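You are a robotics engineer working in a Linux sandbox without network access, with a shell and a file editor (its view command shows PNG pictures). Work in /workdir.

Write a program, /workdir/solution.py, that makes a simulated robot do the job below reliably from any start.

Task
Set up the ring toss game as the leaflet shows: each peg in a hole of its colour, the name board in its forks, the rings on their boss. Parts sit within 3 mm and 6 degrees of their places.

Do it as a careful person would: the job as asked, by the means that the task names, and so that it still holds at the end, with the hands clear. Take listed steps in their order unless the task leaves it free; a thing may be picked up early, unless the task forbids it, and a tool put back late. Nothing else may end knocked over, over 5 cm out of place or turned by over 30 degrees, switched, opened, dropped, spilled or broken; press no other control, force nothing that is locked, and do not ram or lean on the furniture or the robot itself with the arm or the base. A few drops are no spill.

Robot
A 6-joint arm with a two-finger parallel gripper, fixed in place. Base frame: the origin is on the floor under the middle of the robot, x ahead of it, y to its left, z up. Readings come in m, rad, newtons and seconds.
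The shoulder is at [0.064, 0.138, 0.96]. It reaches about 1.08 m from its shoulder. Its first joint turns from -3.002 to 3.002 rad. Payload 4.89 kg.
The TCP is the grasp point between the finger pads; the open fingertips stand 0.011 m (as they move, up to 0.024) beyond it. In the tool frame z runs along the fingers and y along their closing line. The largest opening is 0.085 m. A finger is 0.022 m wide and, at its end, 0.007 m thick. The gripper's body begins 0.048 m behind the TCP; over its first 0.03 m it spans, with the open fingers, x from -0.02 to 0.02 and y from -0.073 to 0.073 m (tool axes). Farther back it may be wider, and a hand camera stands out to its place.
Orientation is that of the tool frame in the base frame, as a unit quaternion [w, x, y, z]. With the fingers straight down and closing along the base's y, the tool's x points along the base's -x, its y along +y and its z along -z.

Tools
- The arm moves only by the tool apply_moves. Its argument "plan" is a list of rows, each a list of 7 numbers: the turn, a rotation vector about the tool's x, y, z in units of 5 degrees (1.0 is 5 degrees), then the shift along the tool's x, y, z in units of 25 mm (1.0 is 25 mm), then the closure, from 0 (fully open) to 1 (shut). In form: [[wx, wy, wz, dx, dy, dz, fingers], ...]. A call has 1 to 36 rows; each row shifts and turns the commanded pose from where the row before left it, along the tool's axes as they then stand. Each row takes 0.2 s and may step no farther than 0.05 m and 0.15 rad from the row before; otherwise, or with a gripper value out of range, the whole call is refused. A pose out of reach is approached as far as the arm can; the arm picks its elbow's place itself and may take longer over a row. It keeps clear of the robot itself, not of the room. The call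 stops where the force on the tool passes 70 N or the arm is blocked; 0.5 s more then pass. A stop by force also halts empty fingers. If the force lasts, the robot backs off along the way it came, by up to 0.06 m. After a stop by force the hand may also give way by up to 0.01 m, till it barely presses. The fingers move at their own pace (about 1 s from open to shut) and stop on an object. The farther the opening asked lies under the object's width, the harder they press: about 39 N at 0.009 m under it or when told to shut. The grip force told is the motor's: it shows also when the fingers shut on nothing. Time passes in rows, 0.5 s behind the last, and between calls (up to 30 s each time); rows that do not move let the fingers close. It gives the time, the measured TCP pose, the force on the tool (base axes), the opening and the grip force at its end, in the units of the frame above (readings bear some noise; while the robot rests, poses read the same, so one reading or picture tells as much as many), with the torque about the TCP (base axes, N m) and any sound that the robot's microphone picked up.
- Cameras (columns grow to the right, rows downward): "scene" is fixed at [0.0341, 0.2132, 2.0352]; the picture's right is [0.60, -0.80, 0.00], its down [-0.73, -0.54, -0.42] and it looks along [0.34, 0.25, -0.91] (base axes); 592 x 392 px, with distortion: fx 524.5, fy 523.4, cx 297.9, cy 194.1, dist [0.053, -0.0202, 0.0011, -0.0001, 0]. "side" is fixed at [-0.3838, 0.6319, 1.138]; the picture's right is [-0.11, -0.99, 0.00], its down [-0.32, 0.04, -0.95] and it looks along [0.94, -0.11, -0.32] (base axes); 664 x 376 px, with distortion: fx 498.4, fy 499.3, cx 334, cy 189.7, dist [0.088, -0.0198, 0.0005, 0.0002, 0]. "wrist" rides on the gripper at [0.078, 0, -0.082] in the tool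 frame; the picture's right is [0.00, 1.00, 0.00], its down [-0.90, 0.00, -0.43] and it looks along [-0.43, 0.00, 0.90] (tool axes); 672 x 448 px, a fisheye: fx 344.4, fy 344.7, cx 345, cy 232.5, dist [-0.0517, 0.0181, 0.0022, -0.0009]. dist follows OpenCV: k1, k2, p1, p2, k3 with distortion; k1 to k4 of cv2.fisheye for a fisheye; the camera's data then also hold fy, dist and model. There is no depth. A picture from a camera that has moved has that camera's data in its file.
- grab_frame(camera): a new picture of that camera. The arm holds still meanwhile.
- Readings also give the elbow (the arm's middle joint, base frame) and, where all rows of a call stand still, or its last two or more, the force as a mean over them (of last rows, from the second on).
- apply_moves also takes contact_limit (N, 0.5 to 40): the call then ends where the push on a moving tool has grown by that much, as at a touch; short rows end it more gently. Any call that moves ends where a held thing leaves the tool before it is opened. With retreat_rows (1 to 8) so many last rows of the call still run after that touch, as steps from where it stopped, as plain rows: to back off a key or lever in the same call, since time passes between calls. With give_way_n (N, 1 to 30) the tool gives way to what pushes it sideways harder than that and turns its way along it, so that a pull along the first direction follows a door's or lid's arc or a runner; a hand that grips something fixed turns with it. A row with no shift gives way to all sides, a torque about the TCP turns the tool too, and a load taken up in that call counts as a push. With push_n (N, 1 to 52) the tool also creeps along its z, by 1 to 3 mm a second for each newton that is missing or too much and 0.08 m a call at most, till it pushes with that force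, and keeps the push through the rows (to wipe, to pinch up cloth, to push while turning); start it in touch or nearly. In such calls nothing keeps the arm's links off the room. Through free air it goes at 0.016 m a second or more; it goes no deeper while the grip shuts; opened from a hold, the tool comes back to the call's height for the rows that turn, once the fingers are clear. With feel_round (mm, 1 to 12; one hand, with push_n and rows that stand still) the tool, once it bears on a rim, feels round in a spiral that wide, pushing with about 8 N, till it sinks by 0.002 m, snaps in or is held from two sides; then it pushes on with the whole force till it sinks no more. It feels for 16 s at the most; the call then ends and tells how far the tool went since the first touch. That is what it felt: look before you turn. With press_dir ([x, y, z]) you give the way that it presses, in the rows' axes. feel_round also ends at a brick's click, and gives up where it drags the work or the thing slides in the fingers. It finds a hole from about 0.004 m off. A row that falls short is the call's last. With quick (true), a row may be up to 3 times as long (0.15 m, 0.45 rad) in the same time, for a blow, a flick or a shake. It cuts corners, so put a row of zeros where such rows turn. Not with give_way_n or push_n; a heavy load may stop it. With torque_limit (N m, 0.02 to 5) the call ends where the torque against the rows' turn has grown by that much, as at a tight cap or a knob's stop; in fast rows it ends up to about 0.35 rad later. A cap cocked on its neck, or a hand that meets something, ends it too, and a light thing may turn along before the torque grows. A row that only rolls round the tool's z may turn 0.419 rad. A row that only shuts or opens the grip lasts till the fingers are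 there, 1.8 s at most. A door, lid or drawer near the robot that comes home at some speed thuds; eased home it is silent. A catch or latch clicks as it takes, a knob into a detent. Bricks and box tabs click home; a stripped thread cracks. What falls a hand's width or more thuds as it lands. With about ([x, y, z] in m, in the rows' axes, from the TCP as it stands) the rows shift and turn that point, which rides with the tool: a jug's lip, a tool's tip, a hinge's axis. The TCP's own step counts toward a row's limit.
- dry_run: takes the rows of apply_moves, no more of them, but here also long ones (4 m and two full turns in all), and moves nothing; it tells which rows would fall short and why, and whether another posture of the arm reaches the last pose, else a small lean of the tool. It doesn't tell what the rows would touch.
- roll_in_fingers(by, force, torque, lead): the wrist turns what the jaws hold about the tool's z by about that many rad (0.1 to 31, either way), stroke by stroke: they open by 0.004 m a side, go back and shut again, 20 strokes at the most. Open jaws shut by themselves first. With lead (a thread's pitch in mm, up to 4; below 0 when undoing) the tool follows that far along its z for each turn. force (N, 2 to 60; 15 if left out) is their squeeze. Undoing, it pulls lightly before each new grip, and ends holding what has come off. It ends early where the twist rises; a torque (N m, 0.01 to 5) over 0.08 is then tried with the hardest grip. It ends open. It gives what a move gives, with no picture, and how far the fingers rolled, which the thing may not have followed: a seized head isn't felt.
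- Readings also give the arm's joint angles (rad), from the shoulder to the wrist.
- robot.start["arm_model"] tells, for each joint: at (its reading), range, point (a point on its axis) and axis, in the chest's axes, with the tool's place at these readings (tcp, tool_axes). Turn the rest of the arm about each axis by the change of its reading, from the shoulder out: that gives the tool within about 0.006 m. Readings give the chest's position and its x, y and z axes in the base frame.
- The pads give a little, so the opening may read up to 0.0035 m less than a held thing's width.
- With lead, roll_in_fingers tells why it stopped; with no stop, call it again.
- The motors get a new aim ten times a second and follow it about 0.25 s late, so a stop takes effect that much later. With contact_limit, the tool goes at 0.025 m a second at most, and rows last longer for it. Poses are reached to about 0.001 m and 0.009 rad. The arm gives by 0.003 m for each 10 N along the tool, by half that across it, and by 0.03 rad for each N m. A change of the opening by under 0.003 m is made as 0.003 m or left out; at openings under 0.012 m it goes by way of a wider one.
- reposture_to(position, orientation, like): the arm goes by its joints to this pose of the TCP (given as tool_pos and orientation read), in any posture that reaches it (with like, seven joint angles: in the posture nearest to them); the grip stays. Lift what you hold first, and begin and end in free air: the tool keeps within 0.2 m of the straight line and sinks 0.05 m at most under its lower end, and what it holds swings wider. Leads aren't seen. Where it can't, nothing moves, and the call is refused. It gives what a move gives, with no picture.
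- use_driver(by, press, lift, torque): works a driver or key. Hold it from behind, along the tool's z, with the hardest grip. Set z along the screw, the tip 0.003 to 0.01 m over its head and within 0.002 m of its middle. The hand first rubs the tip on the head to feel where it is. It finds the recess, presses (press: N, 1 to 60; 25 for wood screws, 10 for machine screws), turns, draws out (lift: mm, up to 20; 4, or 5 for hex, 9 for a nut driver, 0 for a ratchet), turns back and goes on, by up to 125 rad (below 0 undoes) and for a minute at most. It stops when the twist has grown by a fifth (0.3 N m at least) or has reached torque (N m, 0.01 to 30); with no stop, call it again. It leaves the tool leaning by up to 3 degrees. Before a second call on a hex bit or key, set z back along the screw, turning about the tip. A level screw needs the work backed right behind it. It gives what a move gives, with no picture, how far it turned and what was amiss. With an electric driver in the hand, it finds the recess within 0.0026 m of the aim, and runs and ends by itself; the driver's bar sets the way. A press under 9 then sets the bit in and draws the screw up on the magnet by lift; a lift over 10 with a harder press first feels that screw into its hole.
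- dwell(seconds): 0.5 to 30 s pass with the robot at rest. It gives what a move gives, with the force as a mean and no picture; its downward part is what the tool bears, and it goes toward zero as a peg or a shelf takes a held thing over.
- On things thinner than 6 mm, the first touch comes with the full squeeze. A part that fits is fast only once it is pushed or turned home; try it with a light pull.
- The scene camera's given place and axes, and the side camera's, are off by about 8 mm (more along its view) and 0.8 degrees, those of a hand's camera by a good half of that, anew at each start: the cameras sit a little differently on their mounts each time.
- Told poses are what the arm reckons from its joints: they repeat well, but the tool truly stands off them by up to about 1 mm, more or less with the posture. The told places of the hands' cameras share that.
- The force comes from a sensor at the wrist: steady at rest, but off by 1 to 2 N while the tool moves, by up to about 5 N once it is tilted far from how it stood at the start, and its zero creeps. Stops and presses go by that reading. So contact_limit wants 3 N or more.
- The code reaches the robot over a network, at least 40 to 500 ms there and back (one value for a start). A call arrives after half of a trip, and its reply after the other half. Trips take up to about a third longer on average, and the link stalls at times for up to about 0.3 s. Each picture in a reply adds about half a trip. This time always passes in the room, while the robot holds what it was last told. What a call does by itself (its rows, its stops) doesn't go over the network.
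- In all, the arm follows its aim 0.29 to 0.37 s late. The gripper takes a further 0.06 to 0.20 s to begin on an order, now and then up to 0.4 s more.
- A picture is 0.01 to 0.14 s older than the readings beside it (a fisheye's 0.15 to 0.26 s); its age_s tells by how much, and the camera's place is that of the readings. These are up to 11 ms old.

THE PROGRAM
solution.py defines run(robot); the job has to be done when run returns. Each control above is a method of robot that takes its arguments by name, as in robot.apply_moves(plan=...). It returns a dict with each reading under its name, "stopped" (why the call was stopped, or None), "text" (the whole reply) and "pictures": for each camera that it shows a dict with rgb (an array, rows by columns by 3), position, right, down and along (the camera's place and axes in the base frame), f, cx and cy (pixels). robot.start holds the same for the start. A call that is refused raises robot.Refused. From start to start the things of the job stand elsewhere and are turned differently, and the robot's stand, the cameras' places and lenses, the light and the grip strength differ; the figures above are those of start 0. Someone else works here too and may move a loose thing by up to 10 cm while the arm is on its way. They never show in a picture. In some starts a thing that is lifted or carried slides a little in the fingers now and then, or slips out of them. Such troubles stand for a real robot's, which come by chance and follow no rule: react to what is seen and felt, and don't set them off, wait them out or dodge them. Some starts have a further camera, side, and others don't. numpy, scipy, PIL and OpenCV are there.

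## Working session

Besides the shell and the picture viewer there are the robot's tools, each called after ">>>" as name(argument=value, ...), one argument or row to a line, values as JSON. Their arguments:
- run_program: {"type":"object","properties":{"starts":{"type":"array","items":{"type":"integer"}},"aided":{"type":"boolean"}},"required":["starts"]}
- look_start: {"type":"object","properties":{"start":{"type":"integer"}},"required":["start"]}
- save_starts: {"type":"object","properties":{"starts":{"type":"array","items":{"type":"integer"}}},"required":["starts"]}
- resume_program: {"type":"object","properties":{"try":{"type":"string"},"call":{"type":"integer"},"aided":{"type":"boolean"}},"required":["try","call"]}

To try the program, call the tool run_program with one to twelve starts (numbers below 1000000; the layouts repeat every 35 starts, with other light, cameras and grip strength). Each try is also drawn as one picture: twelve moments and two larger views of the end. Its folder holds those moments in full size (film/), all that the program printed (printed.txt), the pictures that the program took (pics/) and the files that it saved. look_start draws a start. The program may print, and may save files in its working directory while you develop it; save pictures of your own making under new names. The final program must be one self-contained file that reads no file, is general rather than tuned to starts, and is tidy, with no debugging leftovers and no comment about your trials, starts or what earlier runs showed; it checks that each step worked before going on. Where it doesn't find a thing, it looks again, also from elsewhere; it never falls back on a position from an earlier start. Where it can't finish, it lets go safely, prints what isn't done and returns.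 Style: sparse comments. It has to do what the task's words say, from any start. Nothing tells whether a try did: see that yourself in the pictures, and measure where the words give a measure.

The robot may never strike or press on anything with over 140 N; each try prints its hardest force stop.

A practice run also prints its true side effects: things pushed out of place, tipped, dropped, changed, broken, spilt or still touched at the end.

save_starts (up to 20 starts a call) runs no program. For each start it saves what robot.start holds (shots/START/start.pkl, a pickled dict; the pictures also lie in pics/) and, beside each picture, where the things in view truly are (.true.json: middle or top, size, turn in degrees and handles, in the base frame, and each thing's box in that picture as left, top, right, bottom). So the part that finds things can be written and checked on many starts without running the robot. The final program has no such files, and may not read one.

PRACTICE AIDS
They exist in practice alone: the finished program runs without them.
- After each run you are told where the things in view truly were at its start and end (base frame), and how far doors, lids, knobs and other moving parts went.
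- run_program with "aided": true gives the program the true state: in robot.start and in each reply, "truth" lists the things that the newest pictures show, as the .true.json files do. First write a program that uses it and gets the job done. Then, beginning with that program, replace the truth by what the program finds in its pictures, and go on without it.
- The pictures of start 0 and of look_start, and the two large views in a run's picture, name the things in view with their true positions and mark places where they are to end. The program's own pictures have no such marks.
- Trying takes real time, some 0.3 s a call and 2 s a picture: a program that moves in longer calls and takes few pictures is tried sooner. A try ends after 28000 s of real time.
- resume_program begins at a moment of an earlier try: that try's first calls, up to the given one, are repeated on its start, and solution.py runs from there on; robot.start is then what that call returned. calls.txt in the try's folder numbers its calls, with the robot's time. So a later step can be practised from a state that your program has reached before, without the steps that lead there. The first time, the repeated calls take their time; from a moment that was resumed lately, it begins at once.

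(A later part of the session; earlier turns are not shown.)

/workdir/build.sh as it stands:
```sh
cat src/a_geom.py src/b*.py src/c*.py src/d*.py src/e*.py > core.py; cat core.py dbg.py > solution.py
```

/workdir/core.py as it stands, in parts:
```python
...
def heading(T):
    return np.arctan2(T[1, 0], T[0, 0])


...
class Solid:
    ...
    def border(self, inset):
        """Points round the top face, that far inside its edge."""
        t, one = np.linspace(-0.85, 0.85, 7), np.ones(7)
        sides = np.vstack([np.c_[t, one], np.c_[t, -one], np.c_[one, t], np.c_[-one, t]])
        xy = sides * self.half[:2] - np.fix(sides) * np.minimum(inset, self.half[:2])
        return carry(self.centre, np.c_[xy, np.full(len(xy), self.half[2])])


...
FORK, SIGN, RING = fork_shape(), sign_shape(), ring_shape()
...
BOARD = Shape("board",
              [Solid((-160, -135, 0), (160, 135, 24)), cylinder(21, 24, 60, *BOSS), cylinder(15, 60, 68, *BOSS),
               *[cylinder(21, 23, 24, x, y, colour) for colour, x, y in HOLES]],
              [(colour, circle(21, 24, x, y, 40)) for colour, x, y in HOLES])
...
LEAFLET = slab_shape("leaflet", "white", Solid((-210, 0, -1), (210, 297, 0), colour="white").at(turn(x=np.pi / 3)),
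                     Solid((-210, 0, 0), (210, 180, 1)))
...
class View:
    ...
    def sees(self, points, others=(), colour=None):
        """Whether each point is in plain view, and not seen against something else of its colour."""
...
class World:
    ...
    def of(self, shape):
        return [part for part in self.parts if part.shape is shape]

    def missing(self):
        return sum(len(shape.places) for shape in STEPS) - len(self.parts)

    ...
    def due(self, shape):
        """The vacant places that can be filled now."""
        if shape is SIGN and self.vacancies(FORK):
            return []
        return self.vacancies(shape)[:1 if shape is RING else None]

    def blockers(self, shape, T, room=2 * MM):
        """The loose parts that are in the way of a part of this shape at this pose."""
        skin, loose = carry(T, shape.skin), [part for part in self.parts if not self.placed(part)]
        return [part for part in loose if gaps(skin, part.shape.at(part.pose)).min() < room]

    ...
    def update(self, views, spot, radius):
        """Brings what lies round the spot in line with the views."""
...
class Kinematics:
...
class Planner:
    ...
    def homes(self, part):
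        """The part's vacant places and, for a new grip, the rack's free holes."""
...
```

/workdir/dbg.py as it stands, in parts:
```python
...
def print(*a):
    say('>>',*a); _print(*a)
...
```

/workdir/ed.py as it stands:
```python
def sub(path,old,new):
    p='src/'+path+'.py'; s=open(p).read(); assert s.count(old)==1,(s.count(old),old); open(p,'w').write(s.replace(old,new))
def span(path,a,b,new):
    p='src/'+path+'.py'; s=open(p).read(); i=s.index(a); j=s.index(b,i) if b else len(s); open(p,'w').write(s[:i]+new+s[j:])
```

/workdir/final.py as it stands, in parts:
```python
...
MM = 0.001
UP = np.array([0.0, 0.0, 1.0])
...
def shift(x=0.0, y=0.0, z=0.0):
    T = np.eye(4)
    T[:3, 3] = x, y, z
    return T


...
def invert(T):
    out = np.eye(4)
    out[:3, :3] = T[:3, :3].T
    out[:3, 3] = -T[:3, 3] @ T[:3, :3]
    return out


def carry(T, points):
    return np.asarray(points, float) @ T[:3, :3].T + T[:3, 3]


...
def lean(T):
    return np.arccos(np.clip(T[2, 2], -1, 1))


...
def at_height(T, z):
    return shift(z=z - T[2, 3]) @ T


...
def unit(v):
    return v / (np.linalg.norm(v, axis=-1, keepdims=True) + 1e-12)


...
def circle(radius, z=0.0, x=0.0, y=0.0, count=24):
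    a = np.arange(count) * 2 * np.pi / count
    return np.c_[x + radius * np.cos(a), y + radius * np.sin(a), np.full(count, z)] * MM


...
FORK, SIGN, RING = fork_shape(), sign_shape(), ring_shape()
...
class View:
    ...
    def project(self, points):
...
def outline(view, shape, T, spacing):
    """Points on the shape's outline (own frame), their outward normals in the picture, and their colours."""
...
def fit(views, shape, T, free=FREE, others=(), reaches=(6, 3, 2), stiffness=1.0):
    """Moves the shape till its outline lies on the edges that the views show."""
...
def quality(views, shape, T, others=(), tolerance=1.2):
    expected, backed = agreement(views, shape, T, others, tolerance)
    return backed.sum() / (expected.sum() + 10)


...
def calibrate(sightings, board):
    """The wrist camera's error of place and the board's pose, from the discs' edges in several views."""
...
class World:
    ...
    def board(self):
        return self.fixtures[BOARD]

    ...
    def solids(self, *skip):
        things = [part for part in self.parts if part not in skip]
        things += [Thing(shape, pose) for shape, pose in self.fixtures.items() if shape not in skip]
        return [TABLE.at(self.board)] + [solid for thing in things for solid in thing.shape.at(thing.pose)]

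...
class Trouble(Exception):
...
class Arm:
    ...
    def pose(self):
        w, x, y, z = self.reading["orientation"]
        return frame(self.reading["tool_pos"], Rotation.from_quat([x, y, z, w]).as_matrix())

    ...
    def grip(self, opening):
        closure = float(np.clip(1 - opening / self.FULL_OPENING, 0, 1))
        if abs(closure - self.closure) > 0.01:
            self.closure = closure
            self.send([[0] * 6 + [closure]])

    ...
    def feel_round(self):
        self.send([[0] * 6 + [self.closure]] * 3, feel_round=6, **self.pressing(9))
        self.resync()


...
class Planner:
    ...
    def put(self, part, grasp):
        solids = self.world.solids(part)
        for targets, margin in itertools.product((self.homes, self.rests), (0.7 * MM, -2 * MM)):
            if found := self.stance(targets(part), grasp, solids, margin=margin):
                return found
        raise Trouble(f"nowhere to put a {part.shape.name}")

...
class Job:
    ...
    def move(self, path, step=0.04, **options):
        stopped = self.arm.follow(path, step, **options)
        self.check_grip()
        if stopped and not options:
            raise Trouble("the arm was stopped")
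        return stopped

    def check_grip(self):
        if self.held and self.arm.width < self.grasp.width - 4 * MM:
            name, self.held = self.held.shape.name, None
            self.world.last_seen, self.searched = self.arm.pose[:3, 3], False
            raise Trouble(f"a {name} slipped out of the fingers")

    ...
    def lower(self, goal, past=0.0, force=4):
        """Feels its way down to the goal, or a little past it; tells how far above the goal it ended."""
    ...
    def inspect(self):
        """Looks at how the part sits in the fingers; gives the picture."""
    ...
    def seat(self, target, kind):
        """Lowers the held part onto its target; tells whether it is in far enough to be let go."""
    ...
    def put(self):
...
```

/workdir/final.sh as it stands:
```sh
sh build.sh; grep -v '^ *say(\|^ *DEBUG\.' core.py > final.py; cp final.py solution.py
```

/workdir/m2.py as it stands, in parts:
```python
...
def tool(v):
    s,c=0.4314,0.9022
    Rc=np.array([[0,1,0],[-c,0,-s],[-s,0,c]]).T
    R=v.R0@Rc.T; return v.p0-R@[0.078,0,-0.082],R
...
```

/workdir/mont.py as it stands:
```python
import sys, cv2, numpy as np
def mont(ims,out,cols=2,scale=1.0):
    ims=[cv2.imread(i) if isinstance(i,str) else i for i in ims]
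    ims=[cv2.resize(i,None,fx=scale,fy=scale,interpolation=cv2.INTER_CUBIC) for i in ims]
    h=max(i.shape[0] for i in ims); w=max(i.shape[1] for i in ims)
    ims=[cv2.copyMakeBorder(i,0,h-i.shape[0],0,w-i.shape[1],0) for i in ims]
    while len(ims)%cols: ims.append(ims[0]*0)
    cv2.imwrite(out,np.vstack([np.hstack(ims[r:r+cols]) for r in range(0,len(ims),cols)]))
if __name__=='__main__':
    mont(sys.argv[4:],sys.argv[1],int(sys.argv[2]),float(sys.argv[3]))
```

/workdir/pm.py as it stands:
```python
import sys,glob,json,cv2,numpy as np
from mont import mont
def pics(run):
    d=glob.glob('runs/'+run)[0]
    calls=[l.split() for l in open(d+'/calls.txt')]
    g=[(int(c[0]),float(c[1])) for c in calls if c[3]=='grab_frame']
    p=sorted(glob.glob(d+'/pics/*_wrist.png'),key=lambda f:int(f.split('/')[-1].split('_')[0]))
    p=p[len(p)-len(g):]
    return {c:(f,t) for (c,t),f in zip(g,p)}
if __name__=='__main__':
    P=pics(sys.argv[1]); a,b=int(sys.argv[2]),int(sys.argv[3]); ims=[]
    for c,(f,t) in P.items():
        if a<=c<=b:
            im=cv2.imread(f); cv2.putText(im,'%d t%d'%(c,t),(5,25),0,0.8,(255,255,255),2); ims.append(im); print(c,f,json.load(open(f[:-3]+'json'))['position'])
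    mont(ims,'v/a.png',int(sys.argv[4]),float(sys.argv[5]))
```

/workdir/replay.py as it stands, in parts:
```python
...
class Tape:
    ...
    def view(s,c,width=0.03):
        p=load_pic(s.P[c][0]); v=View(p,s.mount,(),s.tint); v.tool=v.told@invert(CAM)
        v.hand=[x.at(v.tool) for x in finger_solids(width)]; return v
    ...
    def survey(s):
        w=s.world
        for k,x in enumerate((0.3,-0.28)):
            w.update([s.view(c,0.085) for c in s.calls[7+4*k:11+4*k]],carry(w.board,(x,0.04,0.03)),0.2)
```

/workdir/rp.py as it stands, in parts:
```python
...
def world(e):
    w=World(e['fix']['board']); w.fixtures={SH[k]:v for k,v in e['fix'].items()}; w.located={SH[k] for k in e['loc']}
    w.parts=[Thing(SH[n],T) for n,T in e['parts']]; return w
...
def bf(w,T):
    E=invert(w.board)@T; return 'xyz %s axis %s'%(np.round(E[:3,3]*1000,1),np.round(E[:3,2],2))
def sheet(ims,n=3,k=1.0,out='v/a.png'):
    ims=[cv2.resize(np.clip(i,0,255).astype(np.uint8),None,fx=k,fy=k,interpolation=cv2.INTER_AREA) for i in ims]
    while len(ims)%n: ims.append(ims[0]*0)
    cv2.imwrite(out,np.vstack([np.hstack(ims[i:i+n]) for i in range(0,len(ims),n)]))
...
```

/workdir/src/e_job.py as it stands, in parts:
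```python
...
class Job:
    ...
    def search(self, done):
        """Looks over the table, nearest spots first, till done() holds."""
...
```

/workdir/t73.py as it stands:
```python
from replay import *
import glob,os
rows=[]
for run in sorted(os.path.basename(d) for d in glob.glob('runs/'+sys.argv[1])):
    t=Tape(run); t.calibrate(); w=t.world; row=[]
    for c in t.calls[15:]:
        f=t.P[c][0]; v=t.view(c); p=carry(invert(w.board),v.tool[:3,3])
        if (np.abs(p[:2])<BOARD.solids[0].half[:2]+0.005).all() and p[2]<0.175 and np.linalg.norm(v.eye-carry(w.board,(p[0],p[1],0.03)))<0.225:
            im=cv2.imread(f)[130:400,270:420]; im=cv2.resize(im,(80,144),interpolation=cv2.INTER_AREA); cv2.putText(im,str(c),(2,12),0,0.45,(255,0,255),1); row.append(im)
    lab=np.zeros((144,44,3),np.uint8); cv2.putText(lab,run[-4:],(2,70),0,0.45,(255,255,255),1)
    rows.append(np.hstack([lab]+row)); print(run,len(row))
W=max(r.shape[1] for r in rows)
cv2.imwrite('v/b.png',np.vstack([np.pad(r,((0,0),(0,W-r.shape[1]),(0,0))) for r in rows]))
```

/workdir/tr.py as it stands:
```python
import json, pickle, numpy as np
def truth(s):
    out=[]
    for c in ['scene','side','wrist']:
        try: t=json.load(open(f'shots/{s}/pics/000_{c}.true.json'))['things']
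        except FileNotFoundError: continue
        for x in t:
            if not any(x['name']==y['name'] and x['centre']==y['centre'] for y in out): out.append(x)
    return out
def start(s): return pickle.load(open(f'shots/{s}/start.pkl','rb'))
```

View /workdir/v/a.png

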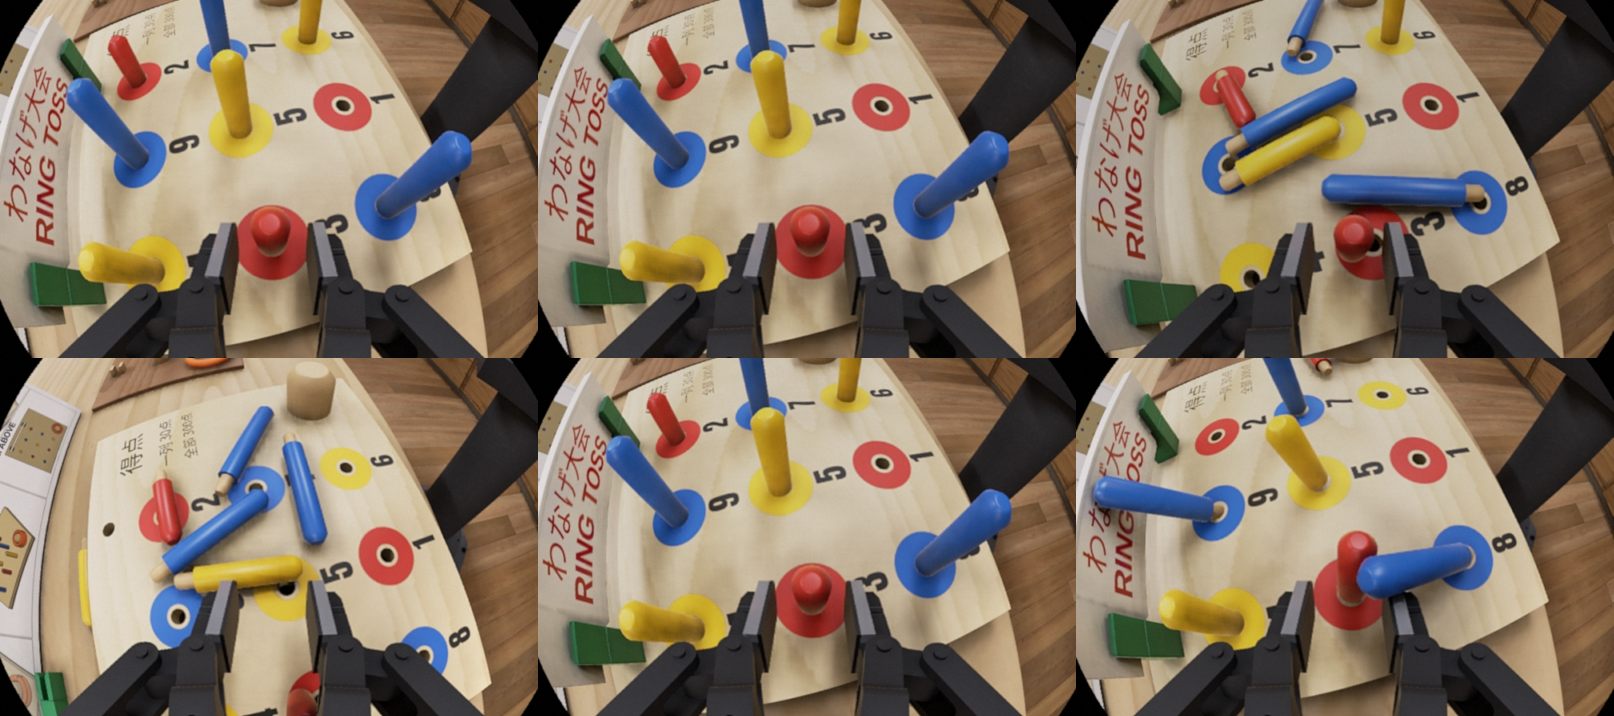

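```bash
cd /workdir && python - <<'EOF'
import glob,re,collections
neg=[];felt=[]
for f in sorted(glob.glob('runs/*/trace.txt')):
    name=None
    for l in open(f):
        m=re.search(r'\btake (\w+ peg|fork|ring|name board)',l)
        if m: name=m.group(1)
        m=re.search(r'put (\w+) (-?[\d.]+)',l)
        if m: sl=float(m.group(2))
        m=re.search(r'touch (place|rack) (-?[\d.]+)',l)
        if m and float(m.group(2))<-2.5: neg.append((name,float(m.group(2)),round(sl)))
        if 'felt' in l: felt.append((name,l.split('felt')[1].strip(),round(sl)))
print(neg); print(felt)
EOF
sed -n '/    def seat/,/    def put/p' src/e_job.py; grep -n "def at_height" -A3 src/a_geom.py; grep -n "def lift" -A3 src/a_geom.py
```

```text
[('name board', -4.1, 0), ('yellow peg', -3.7, 0), ('yellow peg', -3.4, 0), ('yellow peg', -3.4, 0), ('red peg', -3.4, 0), ('red peg', -3.1, 0), ('name board', -3.9, 0), ('name board', -2.53, 0), ('yellow peg', -3.5, 0), ('name board', -3.8, 0), ('fork', -2.98, 1), ('yellow peg', -3.4, 0), ('name board', -3.3, 0), ('yellow peg', -3.9, 0), ('name board', -3.5, 0), ('fork', -7.0, 45), ('name board', -3.2, 0), ('name board', -5.9, 0), ('name board', -4.1, 0), ('yellow peg', -3.5, 0), ('name board', -2.95, 0), ('name board', -5.7, 0)]
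[('fork', '2.13 [0.09 0.86]  it sank and bears again, or is held from t', 60), ('red peg', '-0.80 [-0.67 -1.63]  it sank and bears again, or is held from t', 30), ('fork', '-0.43 [-1.22 2.99]  it sank and bears again, or is held from t', 30), ('red peg', '1.18 [-2.31 -4.2]  it sank and bears again, or is held from t', 30), ('fork', '4.7 [-3.1 0.29]  it sank and bears again, or is held from t', 60), ('fork', '-3.8 [-1.27 1.77]  it sank and bears again, or is held from t', 0), ('red peg', '-1.09 [-0.05 0.85]  it sank and bears again, or is held from t', 75), ('fork', '-0.20 [-0.09 -0.92]  it sank and bears again, or is held from t', 0), ('fork', '-0.61 [-0.45 -2.26]  it sank and bears again, or is held from t', 45), ('fork', '-1.07 [0.70 -1.19]', 45), ('red peg', '2.10 [1.70 -2.75]', 45), ('red peg', '-2.02 [-0.59 -1.09]', 30)]
    def seat(self, target, kind):
        """Lowers the held part onto its target; tells whether it is in far enough to be let go."""
        shape = self.held.shape
        slack = 3 * MM if kind == "slots" else {SIGN: 10, RING: 6}.get(shape, 9) * MM
        height = self.lower(target @ self.grasp.pose, 0 if kind == "slots" or shape is RING else 6 * MM)
        say("  touch", kind, height / MM)
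        if shape.length and kind != "rest" and 2 * MM < height < slack:
            # A tenon that binds halfway would spring out when let go.
            height = self.lower(target @ self.grasp.pose, 6 * MM, 10)
            say("  pushed", height / MM)
        if kind == "rest" or height < slack:
            return True
        self.inspect()
        height = (self.arm.pose - target @ self.grasp.pose)[2, 3]
        if height > 30 * MM:
            self.obstacle = self.world.last_seen = target[:3, 3]
            raise Trouble(f"something is in the way of a {shape.name}")
        if slack < height < 20 * MM and shape.length:
            self.arm.feel_round()
            self.check_grip()
            height = (self.arm.pose - target @ self.grasp.pose)[2, 3]
            say("  felt", height / MM, (self.arm.pose - target @ self.grasp.pose)[:2, 3] / MM)
            self.inspect()
            if height < -6 * MM or lean(self.arm.pose @ invert(self.grasp.pose)) > 0.35:
                raise Trouble(f"a {shape.name} turned in the fingers")
        return height < slack

    def put(self):
64:def at_height(T, z):
65-    return shift(z=z - T[2, 3]) @ T
66-
67-
68:def lift(T, dz):
69-    return shift(z=dz) @ T
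70-
71-
```

```bash
cd /workdir && python - <<'EOF'
from ed import sub,span
span('e_job','    def seat(self','    def put(self)','''    def seat(self, target, kind):
        """Lowers the held part onto its target; tells whether it is in far enough to be let go."""
        shape = self.held.shape
        slack = 3 * MM if kind == "slots" else {SIGN: 10, RING: 6}.get(shape, 9) * MM
        height = self.lower(target @ self.grasp.pose, 0 if kind == "slots" or shape is RING else 6 * MM)
        say("  touch", kind, height / MM)
        if kind == "rest" or abs(height) < 2 * MM:
            return True
        if height > slack:
            height = self.work_in(target, slack)
        if height < slack and shape.length:
            self.press_home(target @ self.grasp.pose)
        return height < slack

    def work_in(self, target, slack):
        """Looks at a part that stopped short and feels for its hole; tells how far above the target it then is."""
        shape = self.held.shape
        self.inspect()
        height = (self.arm.pose - target @ self.grasp.pose)[2, 3]
        if height > 30 * MM:
            self.obstacle = self.world.last_seen = target[:3, 3]
            raise Trouble(f"something is in the way of a {shape.name}")
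        if slack < height < 20 * MM and shape.length:
            self.arm.feel_round()
            self.check_grip()
            height = (self.arm.pose - target @ self.grasp.pose)[2, 3]
            say("  felt", height / MM, (self.arm.pose - target @ self.grasp.pose)[:2, 3] / MM)
            self.inspect()
            if height < -6 * MM or lean(self.arm.pose @ invert(self.grasp.pose)) > 0.35:
                raise Trouble(f"a {shape.name} turned in the fingers")
        return height

    def press_home(self, goal):
        """A tenon that is let go short of home may spring out. Going halfway back to the goal eases its cant."""
        error = (self.arm.pose - goal)[:3, 3]
        height = self.lower(shift(*error[:2] / 2, min(error[2], 0)) @ goal, 6 * MM, 10)
        say("  pressed home", height / MM, self.arm.load)

''')
EOF
sh final.sh; cat > probe3.py <<'EOF'

def run(robot):
    job=Job(robot); arm=job.arm; arm.closure=1.0; rng=np.random.default_rng(3)
    def truth(): return {i:(t["name"],np.array(t["centre"]),t["tilt"]) for i,t in enumerate(robot.grab_frame(camera="wrist")["truth"]) if "peg" in t["name"] or "toss board" in t["name"]}
    def peg(T): 
        t=min(T.values(),key=lambda t:np.linalg.norm(t[1]-(0.238,0.602,0.762))); return np.rint((t[1]-(0.238,0.602,0.762))*1000).astype(int).tolist(),t[2]
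    goal=shift(0.0023,-0.0033,-0.002)@arm.pose
    job.press_home(goal); print("first",peg(truth()),(arm.pose-goal)[:3,3]/MM,arm.reading["wrist_force"])
    arm.grip(0.032); base=truth(); print(peg(base))
    goal=at_height(goal,arm.pose[2,3]); fwd=unit(goal[:3,2]*(1,1,0))
    for k in range(70):
        job.move([goal],0.003,contact_limit=5); arm.grip(0)
        f=rng.uniform(-4,4); job.move([shift(*fwd*f*MM+rng.uniform(2,6)*MM*UP)@goal],0.002,contact_limit=6)
        job.press_home(goal); h=(arm.pose-goal)[2,3]/MM; load=arm.reading["wrist_force"][2]
        a=peg(truth()) if k<10 else None
        arm.grip(0.032); now=truth()
        off=max(min(np.linalg.norm(t[1]-b[1]) for b in base.values()) for t in now.values())
        if a: print(k,round(f,1),round(h,1),load,a,peg(now))
        if off>2.1*MM or len(now)!=len(base) or "hardest" in arm.reading["text"]:
            print("disturbed at",k,f,h,load,off); return
    print("all clean")
EOF
cat final.py probe3.py > solution.py
```

```text
(no output)
```

>>> resume_program(
  try="053_start1146",
  call=285,
  aided=true,
)

```text
start 1146: the program ran to its end; ended at 1340 s after 505 calls; force stops 0; side effects: none; picture: runs/058_start1146/film.png
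truly, at the start (base frame, m): ring toss board middle [0.327, 0.536, 0.754], turned -42.0 degrees; yellow peg middle [0.219, 0.75, 0.768], turned -45.0 degrees; blue peg middle [0.254, 0.785, 0.775], turned -45.0 degrees; red peg middle [0.259, 0.878, 0.728], turned -35.0 degrees; red peg middle [0.236, 0.688, 0.745], turned 158.0 degrees; yellow peg middle [0.184, 0.785, 0.768], turned -45.0 degrees; blue peg middle [0.219, 0.82, 0.775], turned -45.0 degrees; blue peg middle [0.184, 0.856, 0.775], turned -45.0 degrees; red peg middle [0.128, 0.715, 0.752], turned 3.0 degrees; yellow peg middle [0.148, 0.82, 0.768], turned -45.0 degrees; green fork post middle [0.58, 0.41, 0.766], turned -45.0 degrees; green fork post middle [0.65, 0.34, 0.766], turned -45.0 degrees; name board middle [0.668, 0.428, 0.758], turned -45.0 degrees; orange ring middle [0.505, 0.382, 0.734], turned -45.0 degrees; orange ring middle [0.564, 0.323, 0.734], turned -45.0 degrees; orange ring middle [0.622, 0.265, 0.734], turned -45.0 degrees
truly, at the end (base frame, m): ring toss board middle [0.327, 0.536, 0.754], turned -42.0 degrees; yellow peg middle [0.301, 0.448, 0.77], turned -74.0 degrees; blue peg middle [0.19, 0.548, 0.777], turned -57.0 degrees; red peg middle [0.259, 0.878, 0.728], turned -35.0 degrees; red peg middle [0.238, 0.602, 0.762], turned 136.0 degrees; yellow peg middle [0.294, 0.552, 0.77], turned -74.0 degrees; blue peg middle [0.342, 0.605, 0.777], turned -72.0 degrees; blue peg middle [0.35, 0.501, 0.777], turned -64.0 degrees; red peg middle [0.398, 0.556, 0.762], turned -12.0 degrees; yellow peg middle [0.286, 0.656, 0.77], turned -62.0 degrees; green fork post middle [0.435, 0.588, 0.767], turned -42.0 degrees; green fork post middle [0.315, 0.696, 0.767],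 turned -42.0 degrees; name board middle [0.375, 0.642, 0.798], turned -42.0 degrees; orange ring middle [0.505, 0.382, 0.734], turned -45.0 degrees; orange ring middle [0.563, 0.323, 0.734], turned -45.0 degrees; orange ring middle [0.622, 0.265, 0.734], turned -45.0 degrees
first ([0, 0, 0], 0) [-0.9  1.5 -0.3] [0.0, -1.9, -3.3]
([0, 0, 0], 0)
0 -3.3 0.4 -1.9 ([-1, 0, 0], 2) ([0, 0, 0], 0)
1 2.4 -0.8 -2.5 ([0, -1, 0], 1) ([0, -1, 0], 0)
2 -3.2 0.5 -2.3 ([-1, 0, 0], 2) ([0, 0, 0], 0)
3 -0.2 -0.4 -2.4 ([0, 0, 0], 0) ([0, 0, 0], 0)
4 1.9 -0.4 -2.2 ([0, -1, 0], 0) ([0, -1, 0], 0)
5 -0.9 -0.5 -2.1 ([0, 0, 0], 1) ([0, 0, 0], 0)
6 -0.6 -0.3 -1.8 ([0, 0, 0], 0) ([0, 0, 0], 0)
7 1.9 -0.1 -2.1 ([-1, 0, 0], 0) ([-1, 0, 0], 0)
8 -1.7 -0.3 -1.7 ([0, 0, 0], 1) ([0, 0, 0], 0)
9 1.6 -0.8 -2.1 ([0, -1, 0], 0) ([0, -1, 0], 0)
all clean
```

```bash
cd /workdir && export OMP_NUM_THREADS=1 && cp final.py solution.py && sed -n 340,402p runs/053_start1148/calls.txt | awk '{printf "%s:%s%s ",$1,$2,($4=="grab_frame"?"P":"")}'; echo; cat > t99.py <<'EOF'
from replay import *
t=Tape('053_start1148'); print(t.calibrate()); w=t.world
ims=[]
for c in [c for c in t.calls if 345<=c<=396]:
    v=t.view(c,0.085); k=1 if c<350 else 2
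    i=np.ascontiguousarray(v.rgb[...,::-1]).astype(np.uint8)
    p=carry(invert(w.board),v.tool[:3,3])
    if np.hypot(p[0]-0.118,p[1]+0.08)<0.02 and p[2]<0.09:
        P=w.board@RING.places[k]; others=w.solids()
        fits=[fit([v],RING,shift(*o)@P,(0,1),others) for o in itertools.product((0,-2*MM,2*MM),repeat=2)]
        T=max(fits,key=lambda T:quality([v],RING,T,others))
        print(c,'tool',np.round((p-(0.118,-0.08,0))*1000,1),'slant',round(np.degrees(np.pi-lean(v.tool)),1),'err(tool axes)',np.round((T-P)[:3,3]@v.tool[:3,:3]*1000,1),'base',np.round(T[:2,3]*1000,1),np.round(P[:2,3]*1000,1),round(quality([v],RING,T,others),2))
        for q in v.project(carry(T,outline(v,RING,T,6)[0])): cv2.circle(i,tuple(np.rint(q).astype(int).tolist()),1,(255,255,0),-1)
    cv2.putText(i,str(c),(5,25),0,0.8,(255,0,255),2); ims.append(i)
sheet(ims,5,0.55)
EOF
python t99.py
```

```text
340:849.9 341:850.2P 342:852.0 343:856.1 344:857.7 345:858.0P 346:860.5 347:862.5 348:866.4 349:866.7P 350:871.9 351:872.2P 352:876.8 353:877.1P 354:878.9 355:885.0 356:886.5 357:888.8 358:891.0 359:895.8 360:896.1P 361:901.2 362:901.6P 363:907.4 364:907.7P 365:912.9 366:913.2P 367:916.8 368:917.1P 369:918.8 370:925.3 371:925.6P 372:928.2 373:930.4 374:931.9 375:932.2P 376:936.5 377:936.8P 378:938.5 379:942.7 380:944.2 381:944.5P 382:946.3 383:948.7 384:950.2 385:951.7 386:953.3 387:954.8 388:955.2P 389:957.1 390:959.4 391:961.0 392:962.5 393:964.1 394:965.6 395:965.9P 396:967.7 397:969.4 398:971.0 399:972.6 400:974.2 401:975.8 402:978.1 
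0.3410168660469247
345 tool [-0.2  1.1 55.7] slant 0.1 err(tool axes) [-0.2 -0.1  0. ] base [364.3 484.1] [364.1 483.9] 0.31
381 tool [-0.8  2.  66.1] slant 0.1 err(tool axes) [-1.  -2.2  0. ] base [366.5 484.5] [364.1 483.9] 0.51
388 tool [-0.8  1.8 66.4] slant 0.1 err(tool axes) [-0.9 -2.3  0. ] base [366.5 484.3] [364.1 483.9] 0.43
395 tool [-0.3  1.1 66.6] slant 0.2 err(tool axes) [ 0.1 -2.  -0. ] base [366.1 483.5] [364.1 483.9] 0.43
```

View /workdir/v/a.png

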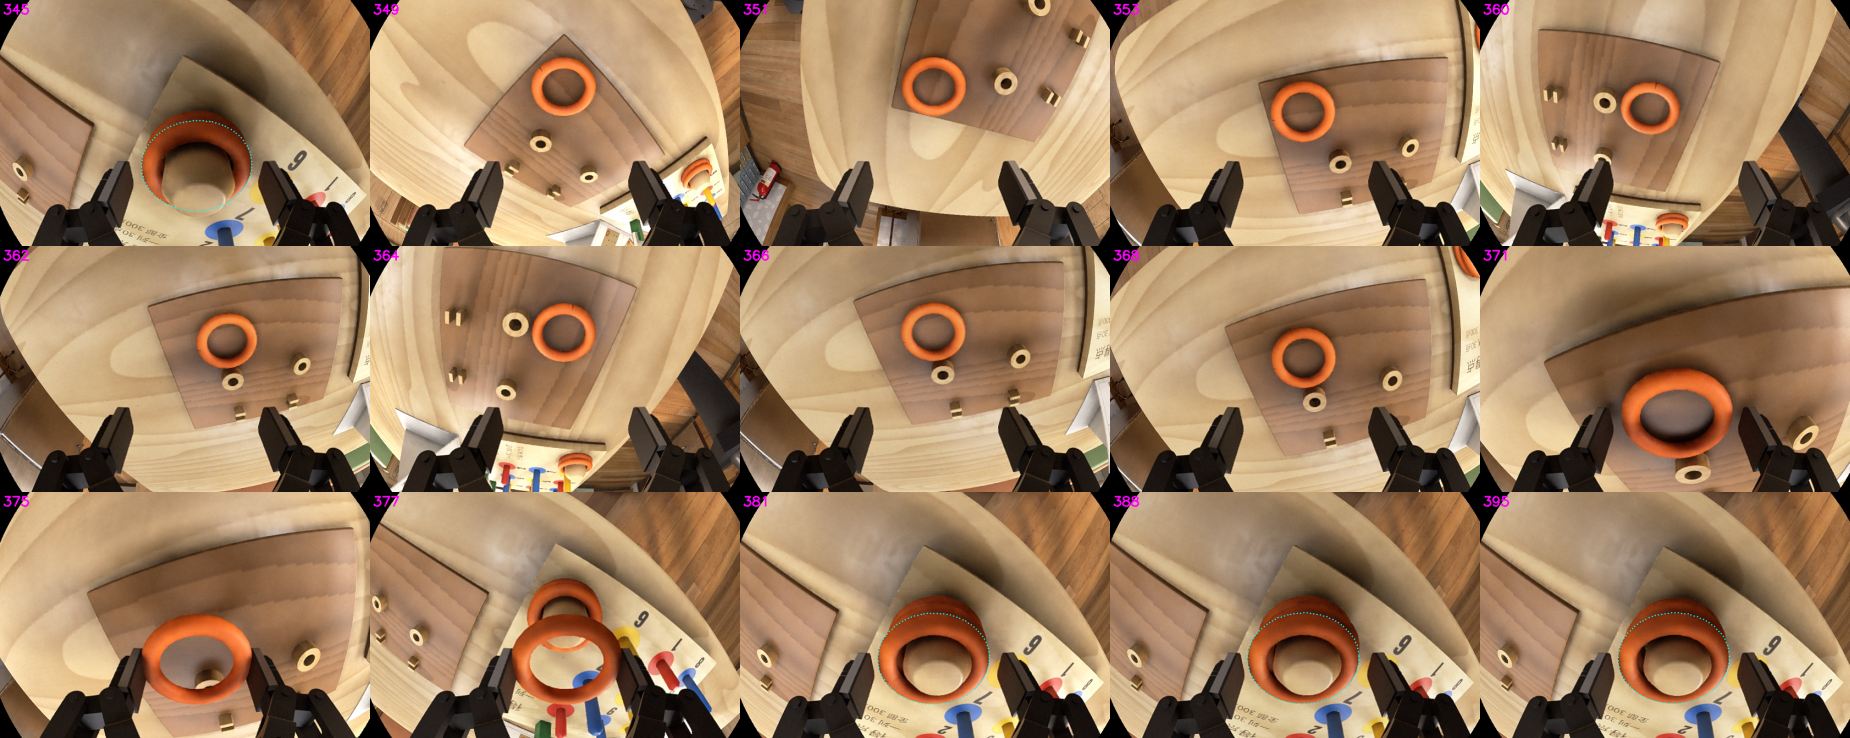

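```bash
cd /workdir && export OMP_NUM_THREADS=1 && timeout 500 python t73.py '047_start1132' && python - <<'EOF'
import cv2,numpy as np
im=cv2.imread('v/b.png')[:,44:]; n=20*80
im=np.pad(im,((0,0),(0,-im.shape[1]%n),(0,0)))
cv2.imwrite('v/b.png',np.vstack([im[:,i:i+n] for i in range(0,im.shape[1],n)]))
EOF
```

```text
047_start1132 74
```

View /workdir/v/b.png

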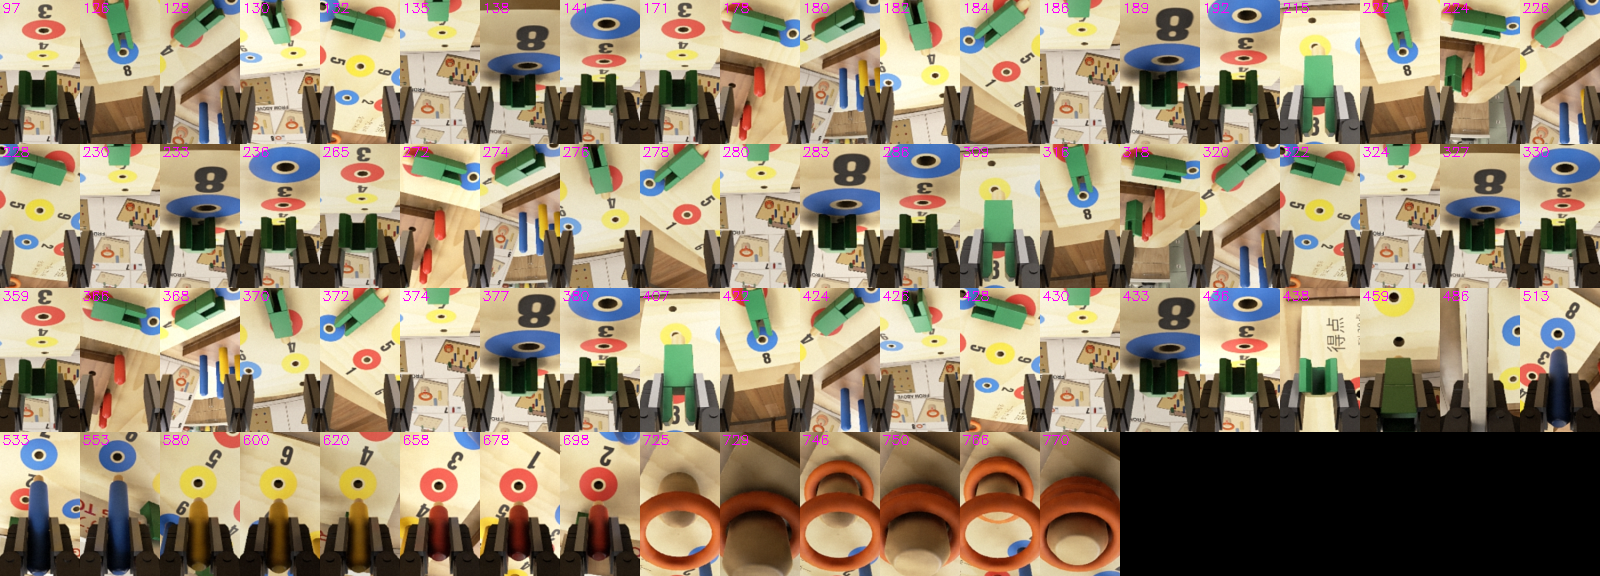

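```bash
cd /workdir && export OMP_NUM_THREADS=1 && sed -n 130,225p runs/047_start1132/calls.txt | awk '{printf "%s%s ",$1,($4=="grab_frame"?"P":$4=="reposture_to"?"R":"")}'; echo; python pm.py 047_start1132 132 222 6 0.47 | wc -l
```

```text
130P 131 132P 133 134 135P 136 137 138P 139 140 141P 142 143 144P 145 146 147 148 149P 150 151P 152 153 154 155 156P 157 158P 159 160 161P 162 163 164P 165 166 167 168P 169 170 171P 172 173 174 175 176 177 178P 179 180P 181 182P 183 184P 185 186P 187 188 189P 190 191 192P 193 194 195P 196 197 198 199 200 201 202P 203 204P 205 206P 207 208 209P 210 211 212 213P 214 215P 216 217 218 219 220 221 222P 223 224P 225 
28
```

View /workdir/v/a.png

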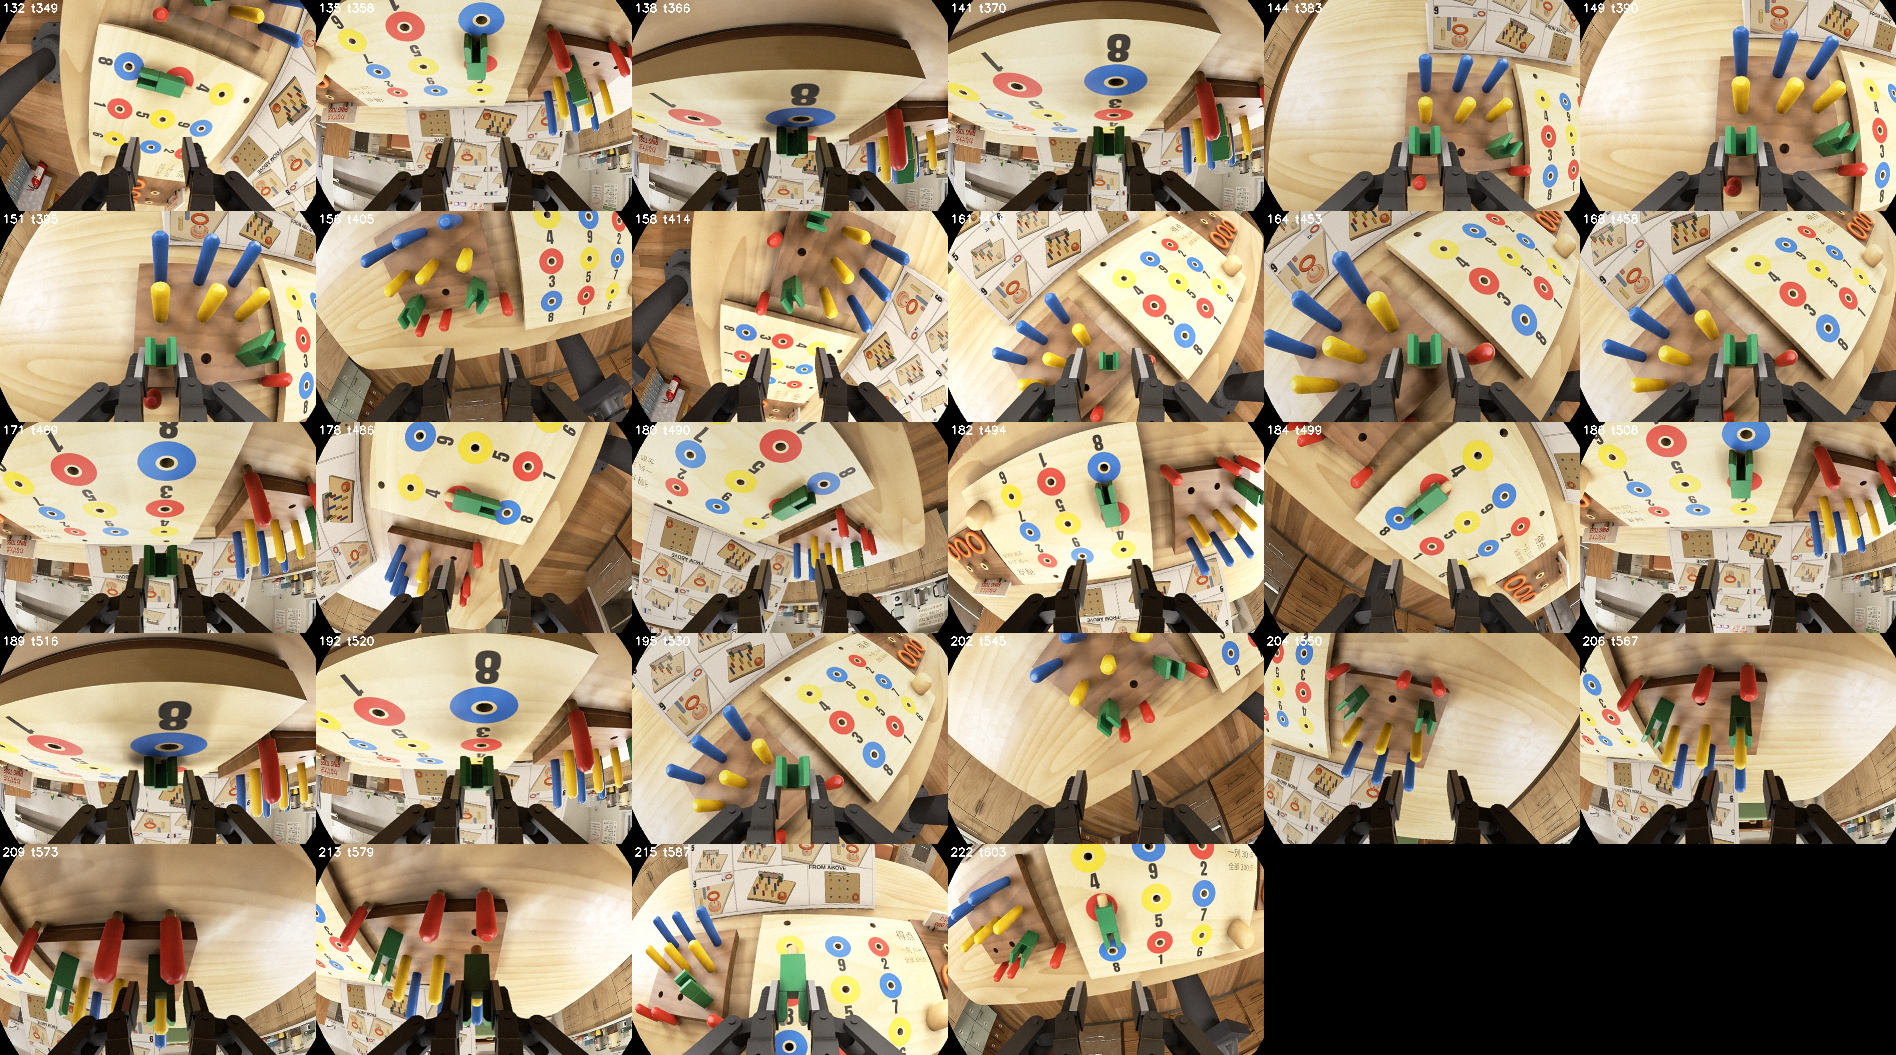

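```bash
cd /workdir && export OMP_NUM_THREADS=1 && cat > t100.py <<'EOF'
from replay import *
import tr
t=Tape('047_start1132'); print(t.calibrate(),t.tint); w=t.world
def fx(): print({k.name:(np.round((invert(w.board)@v)[:2,3]*1000),round(np.degrees(heading(invert(w.board)@v)),1),k in w.located) for k,v in w.fixtures.items() if k is not BOARD})
fx()
for k,x in enumerate((0.3,-0.28)):
    w.update([t.view(c,0.085) for c in t.calls[7+4*k:11+4*k]],carry(w.board,(x,0.04,0.03)),0.2); fx()
print([(p.shape.name,bf(w,p.pose)) for p in w.of(FORK)+w.of(SIGN)], w.missing())
pl=Planner(Kinematics(tr.start(1132%35)),w)
f=w.of(FORK)[0]; print(collections.Counter(pl.homes(f).kinds)); print([[b.shape.name for b in w.blockers(FORK,T)] for T in w.due(FORK)])
print(t.calls[15:40],[c for c in t.calls if 380<c<470])
ims=[]
for c in t.calls[1:15]:
    v=t.view(c,0.085); i=np.ascontiguousarray(v.rgb[...,::-1]).astype(np.uint8)
    P=carry(w.fixtures[LEAFLET],LEAFLET.solids[0].border(0.001)); P=P[v.sees(P)]
    for p in v.project(P): cv2.circle(i,tuple(np.rint(p).astype(int).tolist()),4,(255,0,255),-1)
    ims.append(i)
sheet(ims,5,0.5)
EOF
python t100.py
```

```text
0.4111733324804778 0.9887295081967213
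{'leaflet': (array([  0., 183.]), np.float64(-0.0), False)}
{'leaflet': (array([  0., 183.]), np.float64(-0.0), False), 'tray': (array([312.,  62.]), np.float64(2.8), True)}
{'leaflet': (array([  0., 183.]), np.float64(-0.0), False), 'tray': (array([312.,  62.]), np.float64(2.8), True), 'rack': (array([-281.,   20.]), np.float64(2.8), True)}
[('fork', 'xyz [362.9  66.6   8. ] axis [0. 0. 1.]'), ('fork', 'xyz [230.3  74.1   8. ] axis [0. 0. 1.]'), ('name board', 'xyz [309.1 139.1   7.1] axis [0. 0. 1.]')] 0
Counter({'rack': 16, 'place': 4})
[[], []]
[34, 36, 40, 43, 47, 49, 57, 59, 61, 64, 68, 70, 74, 76, 81, 83, 87, 90, 94, 97, 104, 106, 109, 112, 116] [383, 387, 389, 394, 396, 398, 401, 405, 407, 414, 416, 418, 420, 422, 424, 426, 428, 430, 433, 436, 438, 445, 447, 450, 453, 457, 459, 466, 468]
```

View /workdir/v/a.png

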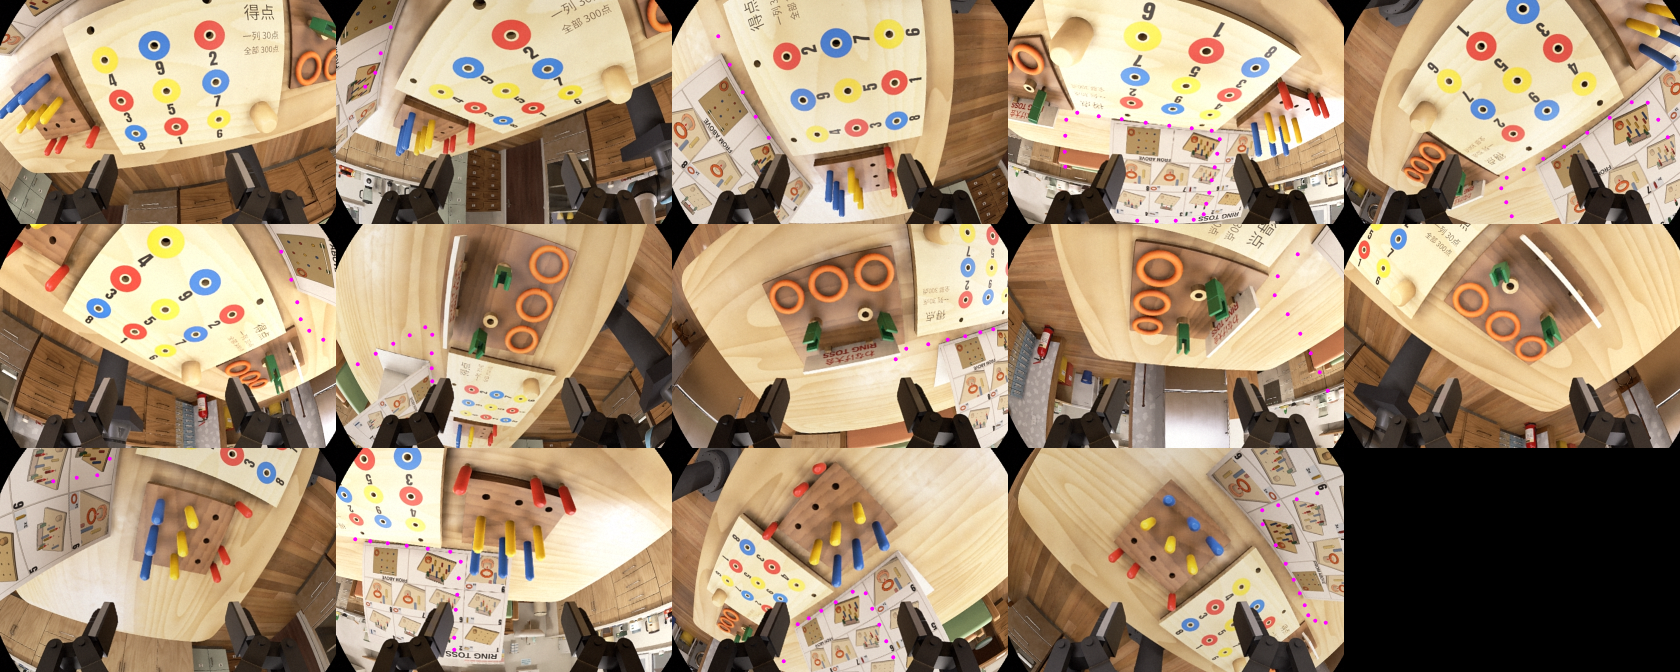

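```bash
cd /workdir && export OMP_NUM_THREADS=1 && sed -n '1,34p' src/b4_find.py; cat > t101.py <<'EOF'
from replay import *
import tr
t=Tape('047_start1132'); t.calibrate(); t.survey(); w=t.world
def fx(): print({k.name:(np.round((invert(w.board)@v)[:2,3]*1000),round(np.degrees(heading(invert(w.board)@v)),1),k in w.located) for k,v in w.fixtures.items() if k is LEAFLET})
pl=Planner(Kinematics(tr.start(1132%35)),w); ims=[]
f=min(w.of(FORK),key=lambda p:np.linalg.norm(p.middle))
for cs,spot in (((34,36),f.middle),((414,416,418,420),w.board[:3,3]+0.05*UP)):
    vs=[t.view(c,0.085) for c in cs]; w.update(vs,spot,0.02); fx()
    print([(p.shape.name,bf(w,p.pose)) for p in w.of(FORK)],collections.Counter(pl.homes(f).kinds))
    for v in vs:
        i=np.ascontiguousarray(v.rgb[...,::-1]).astype(np.uint8)
        P=carry(w.fixtures[LEAFLET],LEAFLET.solids[0].border(0.001)); P=P[v.sees(P)]
        for p in v.project(P): cv2.circle(i,tuple(np.rint(p).astype(int).tolist()),4,(255,0,255),-1)
        ims.append(i)
sheet(ims,3,0.6)
EOF
python t101.py
```

```text
# ---------------------------------------------------------------- finding the rack, tray, leaflet and name board

def border_contrast(views, face, colour, poses):
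    """From 0 to 1 for each pose, how well the face's border parts this colour from what lies round it."""
    inside, outside = (np.einsum("nij,pj->npi", poses[:, :3, :3], np.vstack([face.border(d * MM) for d in insets]))
                       + poses[:, None, :3, 3] for insets in ((3, 9), (-6, -16)))
    total, count = np.zeros(len(poses)), np.full(len(poses), 0.5 * inside.shape[1] * len(views))
    for view in views:
        a, b = view.project(inside), view.project(outside)
        seen = view.sees(inside.reshape(-1, 3)).reshape(a.shape[:2]) & view.inside(b)
        seen &= view.sample(view.map("painted"), b) < 0.5
        step = view.sample(view.map("contrast", colour), a) - view.sample(view.map("contrast", colour), b)
        total += (seen * np.clip(step / 15, 0, 1) * view.sample(view.map("paint", colour), a)).sum(1)
        count += seen.sum(1)
    return total / count


def hunt(views, face, colour, guess, spread, count=2000):
    """The pose with the best border contrast, within a spread of shifts and turns along level axes."""
    random, spread = np.random.default_rng(0), np.array(spread, float)
    middle = shift(*(guess @ face.centre)[:3, 3]) @ turn(z=heading(guess))

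    def moved(motions):
        steps = np.tile(np.eye(4), (len(motions), 1, 1))
        steps[:, :3, :3], steps[:, :3, 3] = Rotation.from_rotvec(motions[:, 3:]).as_matrix(), motions[:, :3]
        return middle @ steps @ invert(middle) @ guess

    motions = random.uniform(-1, 1, (count, 6)) * spread
    for scale in (0.2, 0.1, 0.06, 0.035, 0.02, 0.01):
        best = motions[np.argsort(-border_contrast(views, face, colour, moved(motions)))[:25]]
        motions = np.vstack([best, np.repeat(best, 12, 0) + random.normal(size=(300, 6)) * spread * scale])
    return moved(best)[0]


{'leaflet': (array([-49.,  26.]), np.float64(1.7), True)}
[('fork', 'xyz [362.9  66.6   8. ] axis [0. 0. 1.]'), ('fork', 'xyz [230.3  74.3   8. ] axis [0. 0. 1.]')] Counter({'rack': 16, 'place': 4})
{'leaflet': (array([-42., 181.]), np.float64(4.8), True)}
[('fork', 'xyz [362.9  66.8   8. ] axis [0. 0. 1.]'), ('fork', 'xyz [-105.6   10.3   34. ] axis [ 0.02 -1.    0.  ]')] Counter({'rack': 16, 'place': 4})
```

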